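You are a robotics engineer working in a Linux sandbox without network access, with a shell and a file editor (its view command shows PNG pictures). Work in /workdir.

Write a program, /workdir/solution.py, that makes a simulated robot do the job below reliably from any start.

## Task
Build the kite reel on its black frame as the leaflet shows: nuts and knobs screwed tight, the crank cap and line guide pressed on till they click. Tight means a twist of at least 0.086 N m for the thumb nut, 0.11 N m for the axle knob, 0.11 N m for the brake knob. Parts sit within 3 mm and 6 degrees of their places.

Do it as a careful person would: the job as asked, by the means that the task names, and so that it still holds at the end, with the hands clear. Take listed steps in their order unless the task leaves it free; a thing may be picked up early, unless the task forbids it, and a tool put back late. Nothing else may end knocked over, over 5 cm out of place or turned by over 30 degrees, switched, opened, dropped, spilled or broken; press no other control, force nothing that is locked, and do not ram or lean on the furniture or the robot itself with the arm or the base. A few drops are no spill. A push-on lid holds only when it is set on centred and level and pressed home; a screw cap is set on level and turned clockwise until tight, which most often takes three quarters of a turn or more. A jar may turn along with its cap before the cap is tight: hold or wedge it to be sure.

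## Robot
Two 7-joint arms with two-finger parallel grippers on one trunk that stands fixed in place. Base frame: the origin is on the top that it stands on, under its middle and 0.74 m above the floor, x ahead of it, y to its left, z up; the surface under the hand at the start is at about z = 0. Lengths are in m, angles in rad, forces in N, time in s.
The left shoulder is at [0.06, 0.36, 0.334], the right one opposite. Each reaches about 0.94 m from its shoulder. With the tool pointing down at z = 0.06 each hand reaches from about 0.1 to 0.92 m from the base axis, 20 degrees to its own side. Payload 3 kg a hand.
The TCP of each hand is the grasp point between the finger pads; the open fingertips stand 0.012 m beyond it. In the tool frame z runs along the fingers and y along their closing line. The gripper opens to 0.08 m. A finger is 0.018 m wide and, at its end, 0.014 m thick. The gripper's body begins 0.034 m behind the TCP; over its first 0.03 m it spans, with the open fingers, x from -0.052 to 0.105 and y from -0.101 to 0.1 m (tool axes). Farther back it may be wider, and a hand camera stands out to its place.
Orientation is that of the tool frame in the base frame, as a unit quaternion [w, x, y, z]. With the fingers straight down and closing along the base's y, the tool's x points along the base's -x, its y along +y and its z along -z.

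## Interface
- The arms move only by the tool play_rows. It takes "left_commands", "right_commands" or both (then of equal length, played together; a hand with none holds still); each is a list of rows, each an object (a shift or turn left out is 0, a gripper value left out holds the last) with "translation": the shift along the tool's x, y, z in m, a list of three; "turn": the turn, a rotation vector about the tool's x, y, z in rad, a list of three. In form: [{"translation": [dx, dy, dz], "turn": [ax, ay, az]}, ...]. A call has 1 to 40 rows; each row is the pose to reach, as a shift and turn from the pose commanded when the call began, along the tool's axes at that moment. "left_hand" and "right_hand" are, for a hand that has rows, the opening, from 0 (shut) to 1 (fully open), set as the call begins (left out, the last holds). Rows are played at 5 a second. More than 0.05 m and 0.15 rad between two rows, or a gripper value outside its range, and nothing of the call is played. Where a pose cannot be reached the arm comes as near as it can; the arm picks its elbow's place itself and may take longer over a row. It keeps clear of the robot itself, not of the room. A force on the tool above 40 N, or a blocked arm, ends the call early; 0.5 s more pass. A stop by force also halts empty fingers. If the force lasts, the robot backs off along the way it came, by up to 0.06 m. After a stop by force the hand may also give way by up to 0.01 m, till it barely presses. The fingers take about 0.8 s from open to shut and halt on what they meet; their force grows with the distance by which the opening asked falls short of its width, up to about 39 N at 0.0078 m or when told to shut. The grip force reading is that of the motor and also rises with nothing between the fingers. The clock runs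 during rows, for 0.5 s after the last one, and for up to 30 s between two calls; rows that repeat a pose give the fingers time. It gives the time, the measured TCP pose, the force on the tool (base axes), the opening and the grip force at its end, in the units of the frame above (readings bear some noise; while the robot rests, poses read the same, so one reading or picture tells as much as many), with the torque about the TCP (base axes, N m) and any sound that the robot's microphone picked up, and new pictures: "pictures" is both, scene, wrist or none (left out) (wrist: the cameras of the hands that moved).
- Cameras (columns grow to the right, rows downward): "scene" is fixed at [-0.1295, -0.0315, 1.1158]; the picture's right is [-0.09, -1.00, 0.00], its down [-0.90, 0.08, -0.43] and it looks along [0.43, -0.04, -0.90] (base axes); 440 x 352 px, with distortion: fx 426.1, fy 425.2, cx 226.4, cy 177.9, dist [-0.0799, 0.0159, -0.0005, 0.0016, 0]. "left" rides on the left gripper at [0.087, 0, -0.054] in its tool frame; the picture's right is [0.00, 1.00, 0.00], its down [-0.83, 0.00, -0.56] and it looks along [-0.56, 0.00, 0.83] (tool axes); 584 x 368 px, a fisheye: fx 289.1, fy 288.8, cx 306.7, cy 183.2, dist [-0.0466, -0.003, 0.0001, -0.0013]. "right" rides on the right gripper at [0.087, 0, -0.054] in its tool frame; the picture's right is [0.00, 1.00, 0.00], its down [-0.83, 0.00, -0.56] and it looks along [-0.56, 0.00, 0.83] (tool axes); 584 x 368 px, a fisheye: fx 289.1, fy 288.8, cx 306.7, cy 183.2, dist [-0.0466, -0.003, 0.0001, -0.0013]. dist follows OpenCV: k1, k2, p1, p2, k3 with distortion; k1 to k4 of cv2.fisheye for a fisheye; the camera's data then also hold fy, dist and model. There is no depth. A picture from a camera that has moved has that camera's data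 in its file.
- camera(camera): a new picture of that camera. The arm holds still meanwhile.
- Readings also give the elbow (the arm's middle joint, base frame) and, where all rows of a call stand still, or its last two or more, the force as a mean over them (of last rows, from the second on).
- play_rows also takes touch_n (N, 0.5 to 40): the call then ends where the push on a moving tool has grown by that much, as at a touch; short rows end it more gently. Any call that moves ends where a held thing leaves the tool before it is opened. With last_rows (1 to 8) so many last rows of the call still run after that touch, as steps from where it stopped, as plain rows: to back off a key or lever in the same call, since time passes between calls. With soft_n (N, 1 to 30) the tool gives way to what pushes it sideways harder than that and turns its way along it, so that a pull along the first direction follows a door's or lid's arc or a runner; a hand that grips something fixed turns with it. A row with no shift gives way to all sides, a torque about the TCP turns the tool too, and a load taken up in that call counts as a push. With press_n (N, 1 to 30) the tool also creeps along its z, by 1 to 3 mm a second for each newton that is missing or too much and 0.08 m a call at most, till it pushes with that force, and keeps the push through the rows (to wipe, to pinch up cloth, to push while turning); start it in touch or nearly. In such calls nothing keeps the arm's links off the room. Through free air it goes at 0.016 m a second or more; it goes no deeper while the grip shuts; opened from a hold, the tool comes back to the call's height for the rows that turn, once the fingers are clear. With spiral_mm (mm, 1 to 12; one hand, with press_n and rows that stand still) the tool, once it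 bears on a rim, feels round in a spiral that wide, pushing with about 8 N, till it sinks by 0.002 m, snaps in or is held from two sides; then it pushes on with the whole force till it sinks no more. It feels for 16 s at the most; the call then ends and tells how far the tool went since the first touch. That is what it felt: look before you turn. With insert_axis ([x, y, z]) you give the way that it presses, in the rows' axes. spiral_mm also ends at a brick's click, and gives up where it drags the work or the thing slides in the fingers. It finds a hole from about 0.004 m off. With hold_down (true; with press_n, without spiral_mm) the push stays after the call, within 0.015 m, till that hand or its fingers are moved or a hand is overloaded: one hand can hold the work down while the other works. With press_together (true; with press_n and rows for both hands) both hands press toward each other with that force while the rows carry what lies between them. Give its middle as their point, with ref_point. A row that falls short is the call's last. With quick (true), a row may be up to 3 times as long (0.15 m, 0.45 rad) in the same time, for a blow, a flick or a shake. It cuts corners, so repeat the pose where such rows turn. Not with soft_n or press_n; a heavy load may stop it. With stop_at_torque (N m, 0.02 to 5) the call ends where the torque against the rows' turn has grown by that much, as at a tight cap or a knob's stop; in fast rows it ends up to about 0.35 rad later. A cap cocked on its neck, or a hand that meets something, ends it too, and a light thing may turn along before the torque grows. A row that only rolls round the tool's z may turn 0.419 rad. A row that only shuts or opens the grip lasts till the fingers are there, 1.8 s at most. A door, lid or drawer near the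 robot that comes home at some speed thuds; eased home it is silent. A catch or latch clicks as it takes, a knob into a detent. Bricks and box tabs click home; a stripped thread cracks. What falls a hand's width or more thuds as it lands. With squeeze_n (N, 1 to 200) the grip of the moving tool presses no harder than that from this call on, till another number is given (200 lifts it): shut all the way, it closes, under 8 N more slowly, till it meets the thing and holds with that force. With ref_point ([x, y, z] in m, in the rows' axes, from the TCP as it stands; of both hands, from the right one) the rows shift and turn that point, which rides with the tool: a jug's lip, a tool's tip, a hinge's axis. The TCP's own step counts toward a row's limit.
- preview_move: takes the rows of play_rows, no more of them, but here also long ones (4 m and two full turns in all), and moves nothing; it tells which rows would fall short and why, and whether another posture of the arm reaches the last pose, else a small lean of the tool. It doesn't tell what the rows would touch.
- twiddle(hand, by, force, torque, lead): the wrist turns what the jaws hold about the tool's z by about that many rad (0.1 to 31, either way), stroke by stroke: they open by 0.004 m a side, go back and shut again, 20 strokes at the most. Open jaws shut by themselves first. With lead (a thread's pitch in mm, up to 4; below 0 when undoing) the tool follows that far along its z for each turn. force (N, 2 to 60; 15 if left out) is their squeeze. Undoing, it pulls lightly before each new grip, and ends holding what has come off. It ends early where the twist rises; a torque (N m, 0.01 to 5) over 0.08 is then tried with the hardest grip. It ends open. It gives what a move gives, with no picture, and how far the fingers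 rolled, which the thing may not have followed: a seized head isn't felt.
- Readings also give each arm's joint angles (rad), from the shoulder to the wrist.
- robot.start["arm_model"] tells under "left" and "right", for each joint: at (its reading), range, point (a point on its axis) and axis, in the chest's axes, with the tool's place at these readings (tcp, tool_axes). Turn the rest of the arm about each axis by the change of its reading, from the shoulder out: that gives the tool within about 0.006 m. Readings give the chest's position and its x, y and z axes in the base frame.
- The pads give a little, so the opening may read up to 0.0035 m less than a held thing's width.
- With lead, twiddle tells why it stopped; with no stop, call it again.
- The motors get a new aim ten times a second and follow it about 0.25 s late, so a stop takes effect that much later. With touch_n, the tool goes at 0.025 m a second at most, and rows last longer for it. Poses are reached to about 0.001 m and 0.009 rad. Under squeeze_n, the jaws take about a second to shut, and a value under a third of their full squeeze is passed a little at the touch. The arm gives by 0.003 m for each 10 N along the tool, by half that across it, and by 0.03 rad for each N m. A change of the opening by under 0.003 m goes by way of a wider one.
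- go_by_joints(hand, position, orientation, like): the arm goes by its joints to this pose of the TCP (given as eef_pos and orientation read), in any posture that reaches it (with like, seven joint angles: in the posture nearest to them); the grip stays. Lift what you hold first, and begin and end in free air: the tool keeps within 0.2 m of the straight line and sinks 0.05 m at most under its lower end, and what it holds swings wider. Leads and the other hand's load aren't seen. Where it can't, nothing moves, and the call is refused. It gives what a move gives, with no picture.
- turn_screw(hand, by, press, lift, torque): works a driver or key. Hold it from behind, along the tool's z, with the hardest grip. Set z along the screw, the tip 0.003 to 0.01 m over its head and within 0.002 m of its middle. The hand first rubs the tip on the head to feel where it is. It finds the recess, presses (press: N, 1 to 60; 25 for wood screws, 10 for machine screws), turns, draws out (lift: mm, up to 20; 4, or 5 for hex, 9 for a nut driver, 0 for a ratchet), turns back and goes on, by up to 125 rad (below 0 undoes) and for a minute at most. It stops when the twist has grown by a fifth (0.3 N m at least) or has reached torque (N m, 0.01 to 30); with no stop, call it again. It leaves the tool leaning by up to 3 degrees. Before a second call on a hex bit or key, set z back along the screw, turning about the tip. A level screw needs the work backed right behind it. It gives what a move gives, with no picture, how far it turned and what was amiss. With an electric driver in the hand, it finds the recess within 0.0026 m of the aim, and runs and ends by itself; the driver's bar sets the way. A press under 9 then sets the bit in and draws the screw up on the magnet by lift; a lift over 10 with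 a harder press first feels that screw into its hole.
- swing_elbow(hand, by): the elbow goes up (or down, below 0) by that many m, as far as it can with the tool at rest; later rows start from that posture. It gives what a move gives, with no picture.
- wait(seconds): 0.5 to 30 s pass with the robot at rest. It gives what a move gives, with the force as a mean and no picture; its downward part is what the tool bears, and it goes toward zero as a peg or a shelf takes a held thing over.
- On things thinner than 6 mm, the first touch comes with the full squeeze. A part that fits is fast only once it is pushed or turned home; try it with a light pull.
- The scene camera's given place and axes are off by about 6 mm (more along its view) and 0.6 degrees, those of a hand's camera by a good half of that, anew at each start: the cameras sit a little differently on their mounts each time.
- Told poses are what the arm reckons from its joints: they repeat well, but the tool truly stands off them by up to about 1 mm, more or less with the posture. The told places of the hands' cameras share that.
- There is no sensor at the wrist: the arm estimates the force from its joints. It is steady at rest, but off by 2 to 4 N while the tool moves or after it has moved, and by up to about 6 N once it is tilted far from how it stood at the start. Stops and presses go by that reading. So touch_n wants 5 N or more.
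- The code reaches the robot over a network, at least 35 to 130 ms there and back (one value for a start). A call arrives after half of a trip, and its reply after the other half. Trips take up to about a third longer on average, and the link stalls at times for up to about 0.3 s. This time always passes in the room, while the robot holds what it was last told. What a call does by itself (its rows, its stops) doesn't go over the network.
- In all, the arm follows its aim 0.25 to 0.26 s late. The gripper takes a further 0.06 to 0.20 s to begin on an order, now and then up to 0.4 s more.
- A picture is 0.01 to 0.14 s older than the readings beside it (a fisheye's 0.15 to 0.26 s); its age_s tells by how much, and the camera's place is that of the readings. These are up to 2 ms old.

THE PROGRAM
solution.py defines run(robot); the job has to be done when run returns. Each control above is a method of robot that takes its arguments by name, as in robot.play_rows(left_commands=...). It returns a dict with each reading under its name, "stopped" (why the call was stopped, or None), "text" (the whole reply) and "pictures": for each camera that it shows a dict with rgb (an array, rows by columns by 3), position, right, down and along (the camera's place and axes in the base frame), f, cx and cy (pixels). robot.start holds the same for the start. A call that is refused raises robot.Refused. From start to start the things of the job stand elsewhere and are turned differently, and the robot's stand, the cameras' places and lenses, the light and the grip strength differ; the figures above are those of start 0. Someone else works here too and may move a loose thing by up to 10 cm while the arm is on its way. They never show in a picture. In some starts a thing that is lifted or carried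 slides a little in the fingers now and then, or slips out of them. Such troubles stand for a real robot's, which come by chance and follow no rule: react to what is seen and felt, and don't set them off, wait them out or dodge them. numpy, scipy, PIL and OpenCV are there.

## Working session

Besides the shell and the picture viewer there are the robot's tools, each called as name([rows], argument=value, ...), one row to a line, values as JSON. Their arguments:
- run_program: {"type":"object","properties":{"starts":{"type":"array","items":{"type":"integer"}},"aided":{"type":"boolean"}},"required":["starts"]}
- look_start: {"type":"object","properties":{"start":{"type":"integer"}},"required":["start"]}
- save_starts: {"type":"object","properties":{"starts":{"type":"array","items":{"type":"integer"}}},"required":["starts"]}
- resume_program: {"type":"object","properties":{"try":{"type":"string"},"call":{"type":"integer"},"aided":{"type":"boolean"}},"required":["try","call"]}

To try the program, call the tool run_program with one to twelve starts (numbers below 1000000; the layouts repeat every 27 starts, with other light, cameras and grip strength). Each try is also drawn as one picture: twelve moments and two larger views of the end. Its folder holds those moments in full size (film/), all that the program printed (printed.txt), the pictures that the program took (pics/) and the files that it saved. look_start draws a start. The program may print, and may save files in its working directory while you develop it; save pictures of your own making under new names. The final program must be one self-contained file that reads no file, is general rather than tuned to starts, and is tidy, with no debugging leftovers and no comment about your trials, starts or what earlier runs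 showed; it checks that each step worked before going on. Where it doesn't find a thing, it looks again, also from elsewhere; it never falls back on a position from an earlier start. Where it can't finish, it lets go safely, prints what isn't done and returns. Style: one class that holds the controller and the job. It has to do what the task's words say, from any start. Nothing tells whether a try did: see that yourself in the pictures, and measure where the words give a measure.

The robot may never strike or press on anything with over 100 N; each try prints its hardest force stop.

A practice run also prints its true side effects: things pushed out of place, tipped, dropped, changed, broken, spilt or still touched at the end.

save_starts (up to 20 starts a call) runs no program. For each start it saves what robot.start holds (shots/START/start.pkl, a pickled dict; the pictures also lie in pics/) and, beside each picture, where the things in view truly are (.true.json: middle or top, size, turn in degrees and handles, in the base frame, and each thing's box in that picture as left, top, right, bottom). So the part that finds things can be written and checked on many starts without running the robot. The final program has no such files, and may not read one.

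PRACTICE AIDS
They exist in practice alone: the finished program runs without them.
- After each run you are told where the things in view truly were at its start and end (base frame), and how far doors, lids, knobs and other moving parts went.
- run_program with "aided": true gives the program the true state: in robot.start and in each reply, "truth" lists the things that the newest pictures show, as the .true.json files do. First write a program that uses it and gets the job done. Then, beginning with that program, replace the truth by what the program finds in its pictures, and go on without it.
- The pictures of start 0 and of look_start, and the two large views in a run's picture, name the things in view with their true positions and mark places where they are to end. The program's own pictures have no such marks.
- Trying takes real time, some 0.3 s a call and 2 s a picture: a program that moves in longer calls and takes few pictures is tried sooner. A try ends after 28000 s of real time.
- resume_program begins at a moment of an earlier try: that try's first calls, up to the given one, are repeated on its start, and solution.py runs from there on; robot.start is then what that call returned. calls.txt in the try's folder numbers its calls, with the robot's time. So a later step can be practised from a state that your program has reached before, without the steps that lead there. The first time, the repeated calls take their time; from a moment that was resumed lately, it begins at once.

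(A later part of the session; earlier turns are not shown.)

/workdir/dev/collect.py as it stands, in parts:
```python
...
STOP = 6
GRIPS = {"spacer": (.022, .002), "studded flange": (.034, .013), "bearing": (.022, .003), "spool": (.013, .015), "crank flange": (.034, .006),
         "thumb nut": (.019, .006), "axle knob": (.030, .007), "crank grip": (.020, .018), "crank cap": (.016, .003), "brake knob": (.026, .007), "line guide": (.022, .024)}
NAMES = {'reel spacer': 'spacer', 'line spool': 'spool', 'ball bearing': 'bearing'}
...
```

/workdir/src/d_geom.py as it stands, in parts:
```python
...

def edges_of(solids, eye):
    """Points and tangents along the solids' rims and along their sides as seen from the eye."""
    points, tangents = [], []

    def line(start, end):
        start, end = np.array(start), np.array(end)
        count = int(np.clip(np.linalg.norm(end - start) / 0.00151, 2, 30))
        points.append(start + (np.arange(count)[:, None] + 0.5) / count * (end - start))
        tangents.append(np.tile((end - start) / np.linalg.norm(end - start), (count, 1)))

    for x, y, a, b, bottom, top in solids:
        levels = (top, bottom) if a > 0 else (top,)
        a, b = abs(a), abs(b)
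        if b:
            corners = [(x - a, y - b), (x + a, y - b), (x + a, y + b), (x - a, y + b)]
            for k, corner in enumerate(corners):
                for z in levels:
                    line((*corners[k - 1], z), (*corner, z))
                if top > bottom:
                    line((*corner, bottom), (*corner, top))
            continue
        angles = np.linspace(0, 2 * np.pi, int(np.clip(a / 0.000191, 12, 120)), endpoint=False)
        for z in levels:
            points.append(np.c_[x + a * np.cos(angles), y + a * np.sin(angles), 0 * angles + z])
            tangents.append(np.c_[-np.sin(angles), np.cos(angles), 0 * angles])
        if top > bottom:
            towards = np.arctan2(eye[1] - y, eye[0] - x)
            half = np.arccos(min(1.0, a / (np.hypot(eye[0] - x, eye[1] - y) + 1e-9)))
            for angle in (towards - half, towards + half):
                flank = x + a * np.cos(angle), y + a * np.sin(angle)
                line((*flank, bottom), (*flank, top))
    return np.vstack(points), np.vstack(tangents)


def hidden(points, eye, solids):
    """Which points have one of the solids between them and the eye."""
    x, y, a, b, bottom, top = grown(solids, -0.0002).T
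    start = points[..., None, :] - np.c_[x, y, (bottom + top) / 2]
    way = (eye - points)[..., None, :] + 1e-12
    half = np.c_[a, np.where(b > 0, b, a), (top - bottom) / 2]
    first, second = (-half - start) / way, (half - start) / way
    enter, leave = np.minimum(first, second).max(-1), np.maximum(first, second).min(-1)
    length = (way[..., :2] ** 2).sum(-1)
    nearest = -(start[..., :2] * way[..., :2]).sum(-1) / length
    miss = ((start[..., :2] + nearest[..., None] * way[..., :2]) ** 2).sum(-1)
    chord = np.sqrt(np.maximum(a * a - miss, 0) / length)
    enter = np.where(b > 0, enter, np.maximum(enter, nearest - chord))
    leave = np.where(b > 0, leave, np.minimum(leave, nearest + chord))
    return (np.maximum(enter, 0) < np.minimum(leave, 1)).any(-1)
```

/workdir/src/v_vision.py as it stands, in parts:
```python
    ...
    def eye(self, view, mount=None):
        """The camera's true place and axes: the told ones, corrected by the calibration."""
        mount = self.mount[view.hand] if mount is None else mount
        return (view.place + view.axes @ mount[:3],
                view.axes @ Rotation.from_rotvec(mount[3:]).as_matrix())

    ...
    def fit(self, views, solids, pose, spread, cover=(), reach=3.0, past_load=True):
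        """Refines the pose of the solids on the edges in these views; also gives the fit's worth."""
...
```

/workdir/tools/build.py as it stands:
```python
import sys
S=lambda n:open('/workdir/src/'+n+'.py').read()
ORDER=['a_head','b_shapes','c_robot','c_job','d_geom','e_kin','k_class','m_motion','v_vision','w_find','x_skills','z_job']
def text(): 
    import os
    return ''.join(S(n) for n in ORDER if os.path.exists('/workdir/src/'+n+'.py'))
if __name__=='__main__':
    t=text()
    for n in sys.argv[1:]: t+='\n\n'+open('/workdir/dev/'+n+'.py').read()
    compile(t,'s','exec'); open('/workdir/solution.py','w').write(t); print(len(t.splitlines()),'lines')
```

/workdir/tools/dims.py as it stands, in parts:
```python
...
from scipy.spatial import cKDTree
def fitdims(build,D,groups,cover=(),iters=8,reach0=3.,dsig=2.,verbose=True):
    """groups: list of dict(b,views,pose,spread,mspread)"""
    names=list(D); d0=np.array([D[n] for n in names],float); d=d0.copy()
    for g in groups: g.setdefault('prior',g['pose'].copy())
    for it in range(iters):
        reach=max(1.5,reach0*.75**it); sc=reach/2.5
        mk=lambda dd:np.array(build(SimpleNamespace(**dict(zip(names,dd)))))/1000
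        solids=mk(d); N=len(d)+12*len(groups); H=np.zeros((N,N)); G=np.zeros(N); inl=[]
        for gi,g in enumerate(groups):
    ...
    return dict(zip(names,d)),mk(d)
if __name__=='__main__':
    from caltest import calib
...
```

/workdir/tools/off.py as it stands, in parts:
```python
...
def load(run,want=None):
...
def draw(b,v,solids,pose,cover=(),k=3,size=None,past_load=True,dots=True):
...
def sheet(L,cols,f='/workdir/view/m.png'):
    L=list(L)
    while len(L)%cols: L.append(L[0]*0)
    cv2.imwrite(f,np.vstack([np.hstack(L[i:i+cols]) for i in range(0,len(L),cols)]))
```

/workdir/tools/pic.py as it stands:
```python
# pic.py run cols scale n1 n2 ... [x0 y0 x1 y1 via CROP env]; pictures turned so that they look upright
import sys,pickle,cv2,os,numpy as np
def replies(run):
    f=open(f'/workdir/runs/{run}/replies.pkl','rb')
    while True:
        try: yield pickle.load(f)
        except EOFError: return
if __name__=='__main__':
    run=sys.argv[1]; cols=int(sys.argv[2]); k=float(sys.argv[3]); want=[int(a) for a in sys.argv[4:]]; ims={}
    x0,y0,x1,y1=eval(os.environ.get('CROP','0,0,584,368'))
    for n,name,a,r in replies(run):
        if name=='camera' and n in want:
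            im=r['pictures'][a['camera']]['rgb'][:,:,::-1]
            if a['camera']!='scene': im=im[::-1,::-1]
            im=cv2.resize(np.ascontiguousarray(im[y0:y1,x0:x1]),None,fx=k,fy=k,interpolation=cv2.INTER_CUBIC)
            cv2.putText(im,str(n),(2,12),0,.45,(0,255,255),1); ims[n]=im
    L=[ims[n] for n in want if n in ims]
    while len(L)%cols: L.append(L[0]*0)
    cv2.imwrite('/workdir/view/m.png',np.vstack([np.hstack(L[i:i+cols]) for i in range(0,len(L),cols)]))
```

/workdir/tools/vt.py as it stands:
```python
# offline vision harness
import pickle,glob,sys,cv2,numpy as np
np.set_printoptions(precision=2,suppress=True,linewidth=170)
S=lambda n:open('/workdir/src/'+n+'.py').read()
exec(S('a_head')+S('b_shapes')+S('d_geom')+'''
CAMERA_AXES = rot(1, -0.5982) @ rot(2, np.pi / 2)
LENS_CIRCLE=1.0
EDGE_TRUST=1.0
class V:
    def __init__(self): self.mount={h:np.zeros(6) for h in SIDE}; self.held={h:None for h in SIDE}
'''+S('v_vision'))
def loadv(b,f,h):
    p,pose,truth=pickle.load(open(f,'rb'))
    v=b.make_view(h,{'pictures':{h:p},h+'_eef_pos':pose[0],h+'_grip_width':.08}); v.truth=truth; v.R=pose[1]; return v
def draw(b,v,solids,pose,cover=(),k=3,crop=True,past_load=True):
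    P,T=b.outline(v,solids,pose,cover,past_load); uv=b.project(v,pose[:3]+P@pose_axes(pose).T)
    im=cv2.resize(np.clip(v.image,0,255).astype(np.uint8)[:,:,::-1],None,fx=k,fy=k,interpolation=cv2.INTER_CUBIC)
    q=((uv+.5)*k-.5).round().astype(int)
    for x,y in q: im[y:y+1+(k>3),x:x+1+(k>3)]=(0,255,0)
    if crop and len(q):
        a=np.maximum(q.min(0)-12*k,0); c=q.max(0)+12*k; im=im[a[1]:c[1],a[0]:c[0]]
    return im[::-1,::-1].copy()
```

View /workdir/view/m.png

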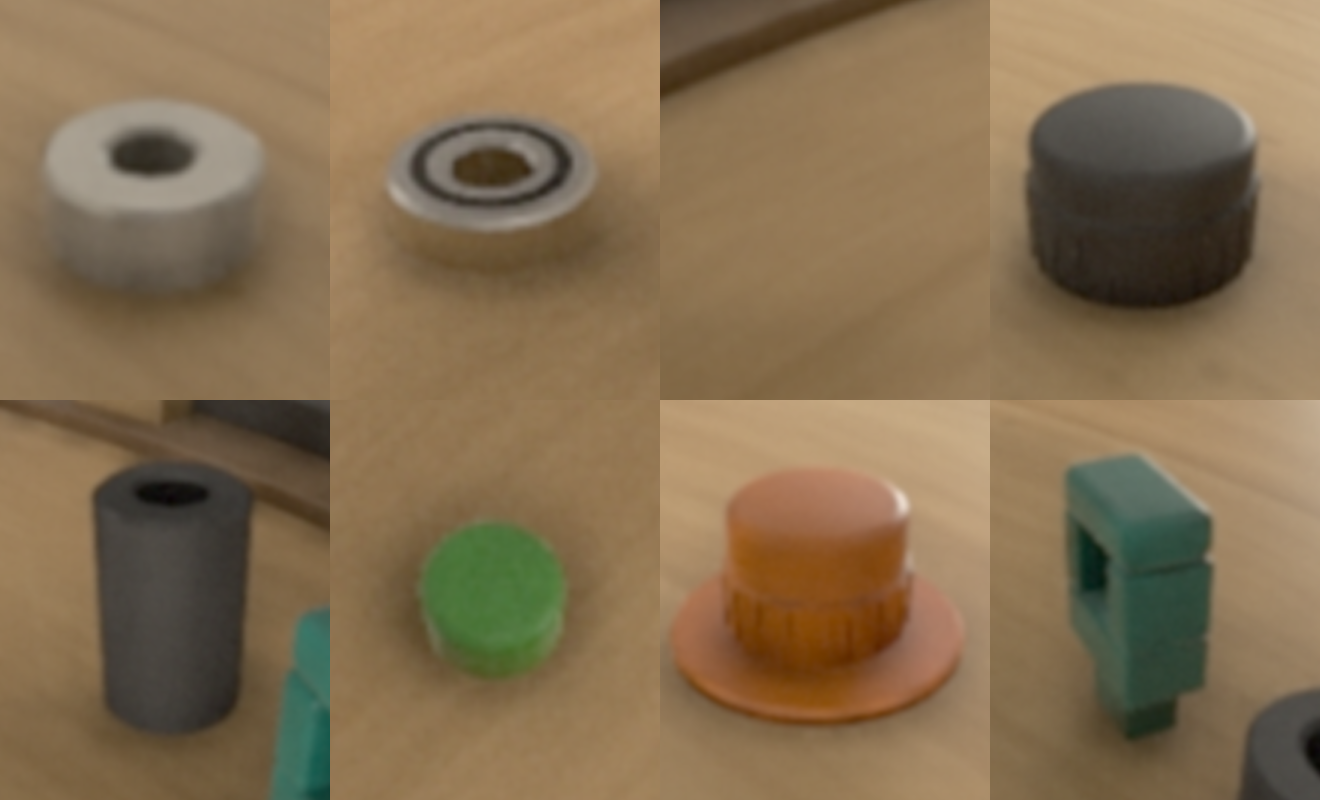

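```bash
cd /workdir && cat > tools/pdims.py <<'E'
from off import *
import re
src=open('/workdir/tools/dims.py').read(); exec(src[src.index('def fitdims'):src.index("if __name__")])
def studs(d,ang=(60,180,300)): return [(d.sr*np.cos(np.radians(a)),d.sr*np.sin(np.radians(a))) for a in ang]
M={
'spacer':(lambda d:[(0,0,d.r,0,d.b,d.t),(0,0,-d.h,0,d.t,d.t)],dict(r=11,b=0,t=10,h=4.4)),
'bearing':(lambda d:[(0,0,d.r,0,d.b,d.t),(0,0,-d.o,0,d.u,d.u),(0,0,-d.i,0,d.u,d.u),(0,0,-d.h,0,d.u,d.u)],dict(r=11,b=0,t=7,o=8.7,i=6.8,h=4.2,u=7)),
'thumb nut':(lambda d:[(0,0,d.r,0,d.b,d.t)],dict(r=9.3,b=0,t=17)),
'axle knob':(lambda d:[(0,0,d.r,0,d.b,d.t)],dict(r=15,b=0,t=20)),
'crank grip':(lambda d:[(0,0,d.r,0,d.b,d.t),(0,0,-d.h,0,d.t,d.t)],dict(r=10,b=0,t=34,h=4.3)),
'crank cap':(lambda d:[(0,0,d.r,0,d.b,d.t)],dict(r=8,b=0,t=12)),
'brake knob':(lambda d:[(0,0,d.s,0,0,d.u),(0,0,d.r,0,d.u,d.t)],dict(s=20,u=2,r=12,t=22)),
'line guide':(lambda d:[(0,0,d.a,d.b,d.u,d.t),(0,0,d.c,d.e,0,d.u)],dict(a=11,b=6,u=10,t=40,c=6,e=4)),
'spool':(lambda d:[(0,0,d.r,0,d.b,d.t),(0,0,-d.h,0,d.t,d.t)],dict(r=58,b=0,t=26,h=45)),
'studded flange':(lambda d:[(0,0,d.r,0,0,d.u),(0,0,d.hr,0,d.u,d.t),(0,0,-d.h,0,d.t,d.t)]+[(x,y,d.p,0,d.u,d.s) for x,y in studs(d)],dict(r=70,u=4,hr=17,t=22,h=11.5,sr=41,p=2.5,s=44)),
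'crank flange':(lambda d:[(0,0,d.r,0,0,d.u),(0,0,d.hr,0,d.u,d.t),(0,0,-d.h,0,d.t,d.t),(d.cr,0,d.p,0,d.u,d.s)]+[(x,y,-d.o,0,d.u,d.u) for x,y in studs(d)],dict(r=70,u=4,hr=17,t=17,h=11.5,sr=41,p=3,s=46,cr=58,o=3)),
}
def groups(kind):
    G=[]
    for run in ('018_start0','018_start4'):
        tags,mount,frame=pickle.load(open(f'/workdir/runs/{run}/tags.pkl','rb'))
        b,V=load(run,lambda n:tags[n]!='cal' and tags[n][0]==kind); b.mount=mount; by={}
        for n,v in V.items(): by.setdefault(tuple(tags[n][1]),[]).append(v)
        for p,vs in by.items():
            p=np.array(p)
            if len(vs)<5 or (kind=='thumb nut' and abs(p[1]+.221)<.001): continue
            if 'flange' in kind: p[3]-=np.pi/2
            G.append(dict(b=b,views=vs,pose=p,spread=[.002,.002,.0003,.03*(kind in('line guide','studded flange','crank flange')),0,0],mspread=[0]*6))
    return G
if __name__=='__main__':
  for kind in (sys.argv[1:] or M):
    G=groups(kind); print(kind,end=' ')
    D,S=fitdims(*M[kind],G,iters=6,reach0=4.)
    for g in G:
        E=[]
        for v in g['views']:
            p,w=g['b'].fit([v],S,g['pose'],[.003,.003,0,g['spread'][3],0,0]); e=(p-g['pose'])[:3]@v.tool*1000
            r=g['pose'][:3]+[0,0,S[:,5].max()]-g['b'].eye(v)[0]; E.append((np.degrees(np.arctan2(np.hypot(*r[:2]),-r[2])),e[0],e[1],w))
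        E=np.array(E); print('   ',(g['pose']-g['prior'])[:4]*1000,*[f"| {E[m,0].mean():.0f}deg x{E[m,1].mean():.2f}±{E[m,1].std():.2f} y{E[m,2].mean():.2f}±{E[m,2].std():.2f} w{E[m,3].mean():.2f}" for m in (E[:,0]<30,(E[:,0]>30)&(E[:,0]<52),E[:,0]>52) if m.any()])
E
cd tools && time python3 pdims.py
```

```text
spacer 0.718 {'r': 11.03, 'b': 0.72, 't': 9.49, 'h': 4.39}
    [ 0.71 -0.53  0.1   0.  ] | 21deg x0.16±0.10 y0.09±0.07 w0.81 | 46deg x-0.07±0.18 y0.36±0.09 w0.78 | 58deg x-0.22±0.26 y0.37±0.06 w0.67
    [-1.4   0.41 -0.09  0.  ] | 21deg x0.04±0.03 y0.25±0.08 w0.92 | 46deg x0.03±0.01 y0.21±0.03 w0.83 | 57deg x-0.08±0.00 y0.29±0.00 w0.84
bearing 0.721 {'r': 10.84, 'b': -0.35, 't': 6.71, 'o': 8.47, 'i': 6.71, 'h': 4.21, 'u': 7.74}
    [-0.36 -0.06  0.    0.  ] | 21deg x0.16±0.13 y0.17±0.10 w0.86 | 46deg x-0.17±0.21 y0.11±0.08 w0.69 | 56deg x-0.04±0.18 y0.12±0.06 w0.70
thumb nut 0.49 {'r': 9.19, 'b': 0.22, 't': 16.18}
    [-0.74  0.53 -0.01  0.  ] | 21deg x0.58±0.32 y0.26±0.19 w0.67 | 45deg x0.06±0.17 y0.06±0.28 w0.59 | 60deg x-0.19±0.59 y-0.01±0.45 w0.59
axle knob 0.346 {'r': 14.77, 'b': 0.13, 't': 19.54}
    [ 0.22 -0.8  -0.01  0.  ] | 20deg x0.97±0.62 y0.14±0.57 w0.57 | 46deg x0.13±0.70 y0.13±0.42 w0.40 | 62deg x-0.31±0.50 y-0.03±0.29 w0.39
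crank grip 0.767 {'r': 9.93, 'b': 0.83, 't': 33.63, 'h': 4.47}
    [ 0.9  -1.    0.05  0.  ] | 21deg x0.13±0.21 y0.16±0.05 w0.85 | 46deg x0.14±0.22 y0.18±0.08 w0.86 | 64deg x-0.24±0.29 y0.17±0.08 w0.77
    [-0.54  0.54 -0.04  0.  ] | 21deg x0.24±0.21 y0.19±0.07 w0.89 | 45deg x0.16±0.22 y0.25±0.05 w0.88 | 63deg x-0.14±0.25 y0.25±0.14 w0.82
crank cap 0.753 {'r': 7.79, 'b': 0.5, 't': 11.11}
    [-1.26  0.42 -0.01  0.  ] | 21deg x0.21±0.16 y0.28±0.09 w0.88 | 46deg x0.18±0.31 y0.12±0.08 w0.85 | 57deg x-0.18±0.10 y0.20±0.11 w0.81
brake knob 0.609 {'s': 20.03, 'u': 1.23, 'r': 11.64, 't': 20.05}
    [ 0.28 -0.89  1.16  0.  ] | 20deg x0.05±0.32 y0.18±0.14 w0.76 | 46deg x0.12±0.31 y0.24±0.17 w0.63 | 63deg x-0.09±0.27 y0.28±0.19 w0.63
    [-0.45  0.95  1.03  0.  ] | 20deg x0.11±0.07 y0.21±0.15 w0.82 | 45deg x0.05±0.26 y0.10±0.17 w0.66 | 62deg x-0.05±0.08 y0.15±0.08 w0.66
line guide 0.355 {'a': 11.13, 'b': 5.87, 'u': 10.25, 't': 39.72, 'c': 5.75, 'e': 4.11}
    [ 0.19 -0.69  0.04  4.63] | 21deg x0.44±0.71 y-0.34±0.20 w0.54 | 46deg x-0.18±0.29 y0.18±0.61 w0.49 | 64deg x-2.38±0.00 y1.22±0.00 w0.50
spool 0.766 {'r': 58.1, 'b': 1.37, 't': 26.25, 'h': 43.8}
    [0.41 0.98 0.04 0.  ] | 22deg x0.03±0.07 y0.24±0.14 w0.91 | 47deg x0.02±0.15 y0.34±0.08 w0.86
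studded flange 0.7 {'r': 69.85, 'u': 4.02, 'hr': 16.95, 't': 21.8, 'h': 11.42, 'sr': 40.21, 'p': 2.51, 's': 43.11}
    [-0.31 -0.28  0.21 -5.88] | 22deg x0.15±0.12 y0.22±0.08 w0.81 | 46deg x-0.09±0.08 y0.05±0.16 w0.75 | 63deg x-0.17±0.30 y-0.12±0.38 w0.71
    [0.13 0.97 0.35 8.2 ] | 22deg x0.15±0.09 y0.30±0.14 w0.81 | 46deg x0.05±0.09 y0.11±0.07 w0.78 | 63deg x-0.40±0.08 y0.25±0.05 w0.67
crank flange 0.67 {'r': 69.87, 'u': 3.53, 'hr': 16.92, 't': 15.43, 'h': 11.34, 'sr': 40.18, 'p': 3.43, 's': 45.45, 'cr': 57.55, 'o': 3.04}
    [-0.03 -1.19  0.13 11.52] | 20deg x0.23±0.11 y0.21±0.12 w0.80 | 46deg x0.13±0.20 y0.24±0.14 w0.75 | 64deg x-0.53±0.20 y0.16±0.02 w0.60
real	0m12.423s
user	0m12.059s
sys	0m0.440s
```

```bash
cd /workdir && python3 - <<'E'
p='src/d_geom.py'; t=open(p).read()
a=t.index('def edges_of'); b=t.index('def hidden')
t=t[:a]+'''def edges_of(solids, eye):
    """Points and tangents along the rings, and along the solids' outlines as seen from the eye."""
    points, tangents = [], []

    def line(start, end):
        start, end = np.array(start), np.array(end)
        count = int(np.clip(np.linalg.norm(end - start) / 0.00151, 2, 30))
        points.append(start + (np.arange(count)[:, None] + 0.5) / count * (end - start))
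        tangents.append(np.tile((end - start) / np.linalg.norm(end - start), (count, 1)))

    def arc(x, y, z, radius, first, last):
        count = 2 + int(np.clip(radius / 0.0012, 2, 20) * (last - first))
        angles = first + (np.arange(count) + 0.5) / count * (last - first)
        points.append(np.c_[x + radius * np.cos(angles), y + radius * np.sin(angles), 0 * angles + z])
        tangents.append(np.c_[-np.sin(angles), np.cos(angles), 0 * angles])

    for x, y, a, b, bottom, top in solids:
        if b:
            corners = [(x - a, y - b), (x + a, y - b), (x + a, y + b), (x - a, y + b)]
            facing = [eye[0] < x - a, eye[1] < y - b, eye[0] > x + a, eye[1] > y + b]
            for k, corner in enumerate(corners):
                z = bottom if facing[k] else top
                line((*corners[k - 1], z), (*corner, z))
                if a > 0 and facing[k] != facing[(k + 1) % 4]:
                    line((*corner, bottom), (*corner, top))
        elif a < 0:
            arc(x, y, top, -a, 0.0, 2 * np.pi)
        else:
            towards = np.arctan2(eye[1] - y, eye[0] - x)
            half = np.arccos(min(1.0, a / (np.hypot(eye[0] - x, eye[1] - y) + 1e-9)))
            arc(x, y, bottom, a, towards - half, towards + half)
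            arc(x, y, top, a, towards + half, towards - half + 2 * np.pi)
            for angle in (towards - half, towards + half):
                flank = x + a * np.cos(angle), y + a * np.sin(angle)
                line((*flank, bottom), (*flank, top))
    return np.vstack(points), np.vstack(tangents)


'''+t[b:]
open(p,'w').write(t)
p='tools/pdims.py'; t=open(p).read()
t=t.replace("(0,0,-d.h,0,d.t,d.t)],dict(r=11,b=0,t=10,h=4.4)","(0,0,-d.h,0,d.u,d.u)],dict(r=11,b=0,t=10,h=4.4,u=10)").replace("(0,0,-d.h,0,d.t,d.t)],dict(r=10,b=0,t=34,h=4.3)","(0,0,-d.h,0,d.u,d.u)],dict(r=10,b=0,t=34,h=4.3,u=34)")
t=t.replace("[(0,0,d.r,0,d.b,d.t),(0,0,-d.o,0,d.u,d.u)","[(0,0,d.r,0,d.b,d.t),(0,0,-d.q,0,d.v,d.v),(0,0,-d.o,0,d.u,d.u)").replace("h=4.2,u=7)","h=4.2,u=7.5,q=11.1,v=6.7)")
t=t.replace("(0,0,d.s,0,0,d.u),(0,0,d.r,0,d.u,d.t)],dict(s=20,u=2,r=12,t=22)","(0,0,d.s,0,d.b,d.u),(0,0,d.r,0,d.u,d.t)],dict(s=20,b=.5,u=2.5,r=12,t=21)")
t=t.replace("(0,0,d.r,0,d.b,d.t),(0,0,-d.h,0,d.t,d.t)],dict(r=58,b=0,t=26,h=45)","(0,0,d.r,0,d.b,d.t),(0,0,-d.q,0,d.t,d.t),(0,0,-d.h,0,d.t,d.t)],dict(r=58,b=0,t=26,h=44,q=58)")
t=t.replace("(0,0,d.c,d.e,0,d.u)],dict(a=11,b=6,u=10,t=40,c=6,e=4)","(0,0,d.c,d.e,d.z,d.u)],dict(a=10.5,b=5.5,u=10.5,t=39.5,c=6,e=4,z=0)")
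open(p,'w').write(t)
E
cd tools && python3 pdims.py spacer bearing "thumb nut" "axle knob" "crank grip" "crank cap" "brake knob" "line guide" "studded flange" "crank flange" | cut -c1-190
```

```text
spacer 0.714 {'r': 10.9, 'b': 0.54, 't': 9.73, 'h': 4.4, 'u': 9.85}
    [ 0.73 -0.52  0.13  0.  ] | 21deg x0.26±0.12 y0.09±0.07 w0.85 | 46deg x0.07±0.16 y0.39±0.08 w0.82 | 58deg x-0.08±0.18 y0.33±0.00 w0.73
    [-1.43  0.4  -0.12  0.  ] | 21deg x0.11±0.06 y0.23±0.08 w0.94 | 46deg x0.08±0.01 y0.25±0.01 w0.88 | 57deg x-0.02±0.00 y0.25±0.00 w0.88
bearing 0.717 {'r': 10.89, 'b': -0.2, 't': 6.14, 'o': 8.47, 'i': 6.7, 'h': 4.25, 'u': 7.77, 'q': 10.83, 'v': 6.71}
    [-0.35 -0.07 -0.02  0.  ] | 21deg x0.14±0.11 y0.17±0.10 w0.85 | 46deg x-0.15±0.22 y0.12±0.10 w0.66 | 56deg x-0.04±0.17 y0.12±0.07 w0.70
thumb nut 0.582 {'r': 9.29, 'b': 0.43, 't': 15.66}
    [-0.84  0.67 -0.02  0.  ] | 20deg x0.41±0.21 y0.24±0.12 w0.82 | 45deg x-0.05±0.14 y0.11±0.31 w0.71 | 59deg x-0.34±0.37 y0.04±0.49 w0.64
axle knob 0.421 {'r': 14.77, 'b': 0.23, 't': 19.27}
    [ 0.27 -1.   -0.01  0.  ] | 20deg x0.76±0.50 y0.21±0.51 w0.68 | 46deg x0.36±0.79 y0.20±0.44 w0.50 | 62deg x-0.45±0.57 y0.17±0.39 w0.60
crank grip 0.85 {'r': 9.9, 'b': 0.8, 't': 33.63, 'h': 4.42, 'u': 33.69}
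    [ 0.94 -1.02  0.06  0.  ] | 21deg x0.12±0.19 y0.15±0.02 w0.93 | 46deg x0.16±0.19 y0.18±0.11 w0.94 | 64deg x-0.20±0.32 y0.17±0.10 w0.87
    [-0.58  0.56 -0.06  0.  ] | 21deg x0.23±0.16 y0.20±0.06 w0.96 | 46deg x0.14±0.20 y0.25±0.05 w0.96 | 63deg x-0.17±0.27 y0.26±0.11 w0.92
crank cap 0.853 {'r': 7.76, 'b': 0.48, 't': 11.07}
    [-1.29  0.46 -0.01  0.  ] | 21deg x0.19±0.19 y0.28±0.12 w0.93 | 46deg x0.16±0.24 y0.14±0.11 w0.94 | 57deg x-0.19±0.07 y0.20±0.10 w0.96
brake knob 0.612 {'s': 19.96, 'b': 1.2, 'u': 2.62, 'r': 11.65, 't': 20.94}
    [ 0.29 -0.94  0.09  0.  ] | 20deg x0.12±0.27 y0.17±0.11 w0.79 | 46deg x-0.04±0.38 y0.21±0.16 w0.65 | 63deg x-0.60±0.58 y0.25±0.18 w0.60
    [-0.42  0.96 -0.08  0.  ] | 20deg x0.19±0.11 y0.20±0.14 w0.86 | 45deg x-0.03±0.47 y0.06±0.20 w0.70 | 62deg x-1.14±0.10 y0.08±0.08 w0.65
line guide 0.475 {'a': 10.54, 'b': 5.37, 'u': 10.59, 't': 39.1, 'c': 5.54, 'e': 3.97, 'z': 1.14}
    [ 0.73 -0.95  0.02 11.9 ] | 21deg x0.44±0.00 y0.09±0.33 w0.87 | 46deg x0.02±0.28 y0.32±0.31 w0.77 | 64deg x-0.32±0.00 y0.63±0.00 w0.67
studded flange 0.723 {'r': 69.68, 'u': 4.31, 'hr': 16.87, 't': 21.94, 'h': 11.41, 'sr': 40.19, 'p': 2.54, 's': 43.05}
    [-0.3  -0.29  0.12 -6.66] | 21deg x0.18±0.11 y0.22±0.08 w0.83 | 46deg x-0.11±0.08 y0.05±0.14 w0.77 | 62deg x-0.18±0.36 y-0.11±0.41 w0.76
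    [0.14 1.01 0.31 7.96] | 22deg x0.18±0.09 y0.29±0.12 w0.84 | 46deg x0.04±0.10 y0.11±0.08 w0.80 | 63deg x-0.35±0.04 y0.26±0.07 w0.71
crank flange 0.69 {'r': 69.68, 'u': 3.91, 'hr': 16.81, 't': 15.7, 'h': 11.33, 'sr': 40.13, 'p': 3.37, 's': 46.33, 'cr': 57.5, 'o': 3.05}
    [ 0.03 -1.21 -0.   10.67] | 21deg x0.25±0.09 y0.22±0.08 w0.84 | 46deg x0.19±0.20 y0.23±0.16 w0.76 | 64deg x-0.49±0.08 y0.13±0.04 w0.70
```

```bash
cd /workdir/tools && cat > /tmp/a.py <<'E'
from pdims import *
L=[]
for kind,S in (('axle knob',[(0,0,14.77,0,.2,19.3)]),('thumb nut',[(0,0,9.29,0,.4,15.7)])):
    g=groups(kind)[0]; S=np.array(S)/1000; p,w=g['b'].fit(g['views'],S,g['pose'],[.002,.002,0,0,0,0])
    for i in (0,1,2,3,6):
        v=g['views'][i]; v.image=(v.image/255)**.7*255
        L.append(draw(g['b'],v,S,p,k=2 if kind=='axle knob' and i in(1,2) else 3 if kind=='axle knob' else 4 if i in(0,2,5) else 3,size=(250,280)))
sheet(L,5)
E
PYTHONPATH=. python3 /tmp/a.py
```

```text
Traceback (most recent call last):
  File "/tmp/a.py", line 1, in <module>
    from pdims import *
  File "/workdir/tools/pdims.py", line 1, in <module>
    from off import *
  File "/workdir/tools/off.py", line 2, in <module>
    import sys,pickle,cv2,numpy as np
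ModuleNotFoundError: No module named 'cv2'
```

View /workdir/view/m.png

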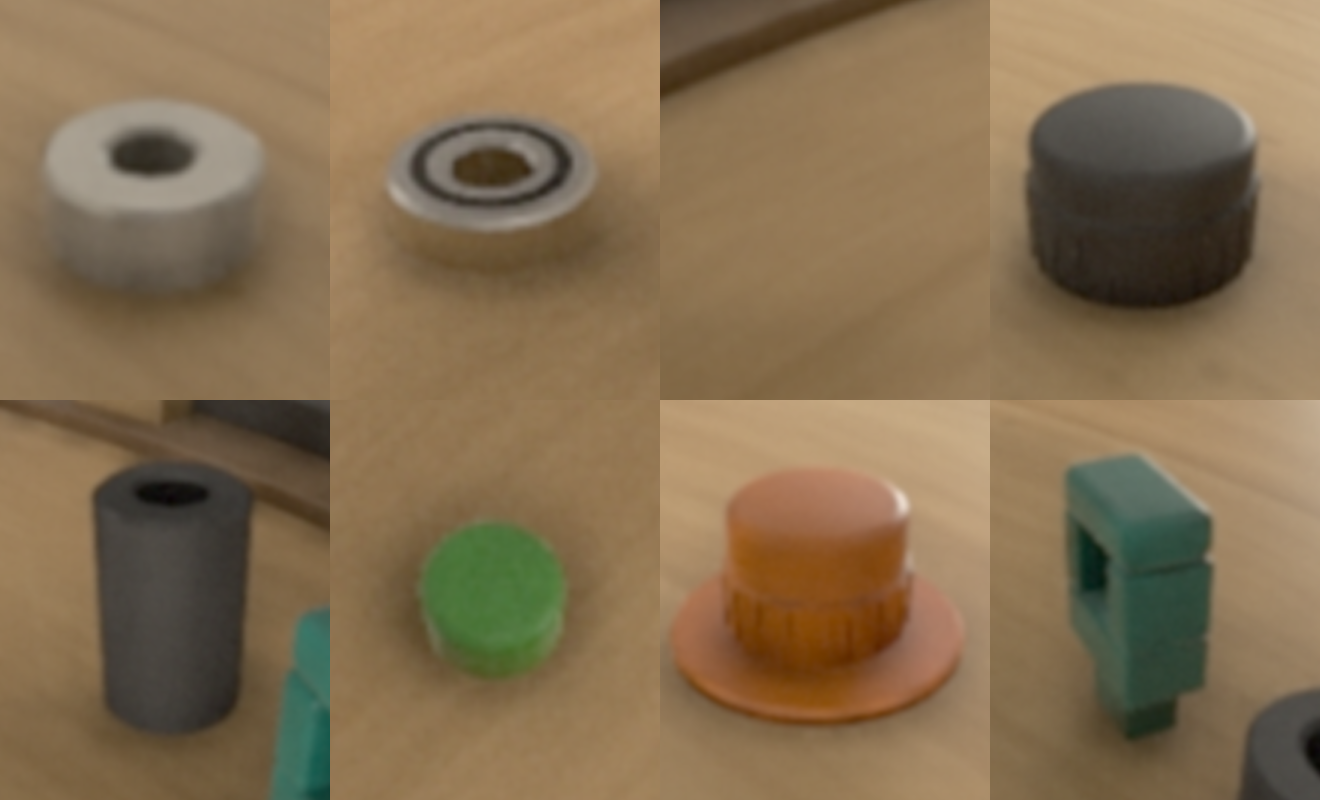

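```bash
cd /workdir/tools && cp /tmp/a.py _a.py && rm -f ../view/m.png && python3 _a.py
```

```text
(no output)
```

View /workdir/view/m.png

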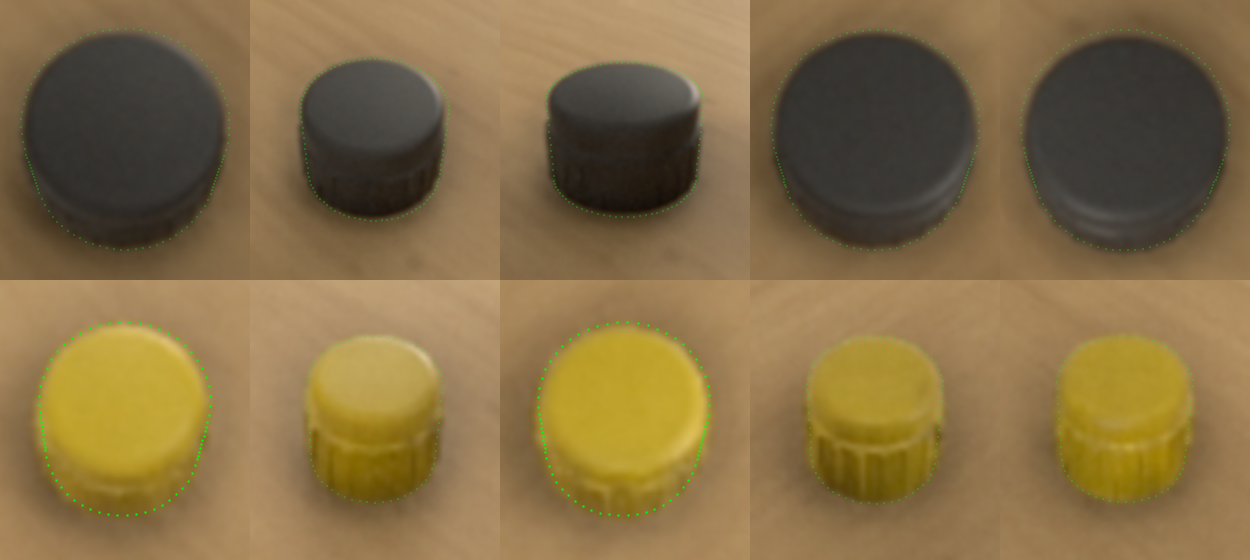

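```bash
cd /workdir; ls; ls src dev tools; wc -l src/* dev/*.py tools/*.py; ls runs | tail -20
```

```text
dev
pics
runs
shots
solution.py
src
start0
tools
view
dev:
collect.py
exp1.py
probe.py
proxy.py
truth0.pkl
truths.pkl

src:
a_head.py
b_shapes.py
c_job.py
c_robot.py
d_geom.py
e_kin.py
k_class.py
m_motion.py
v_vision.py

tools:
_a.py
base.py
build.py
caltest.py
cam.py
colstat.py
dims.py
gj.py
kin.py
mont.py
off.py
pdims.py
pic.py
seq.py
side.py
truth.py
vt.py
   18 src/a_head.py
   32 src/b_shapes.py
    3 src/c_job.py
   26 src/c_robot.py
  117 src/d_geom.py
   63 src/e_kin.py
   18 src/k_class.py
  180 src/m_motion.py
  151 src/v_vision.py
   62 dev/collect.py
  173 dev/exp1.py
   15 dev/probe.py
   23 dev/proxy.py
    8 tools/_a.py
   36 tools/base.py
   10 tools/build.py
   22 tools/caltest.py
   32 tools/cam.py
   27 tools/colstat.py
   48 tools/dims.py
    9 tools/gj.py
   47 tools/kin.py
   14 tools/mont.py
   32 tools/off.py
   39 tools/pdims.py
   19 tools/pic.py
    9 tools/seq.py
   22 tools/side.py
   23 tools/truth.py
   22 tools/vt.py
 1300 total
002_start1
004_start0
005_start0
006_start0
007_start0
008_start0
008_start13
008_start18
009_start0
010_start0
011_start0
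012_start0
013_start0
014_start0
015_start0
016_start0
017_start0
018_start0
018_start4
018_start7
```

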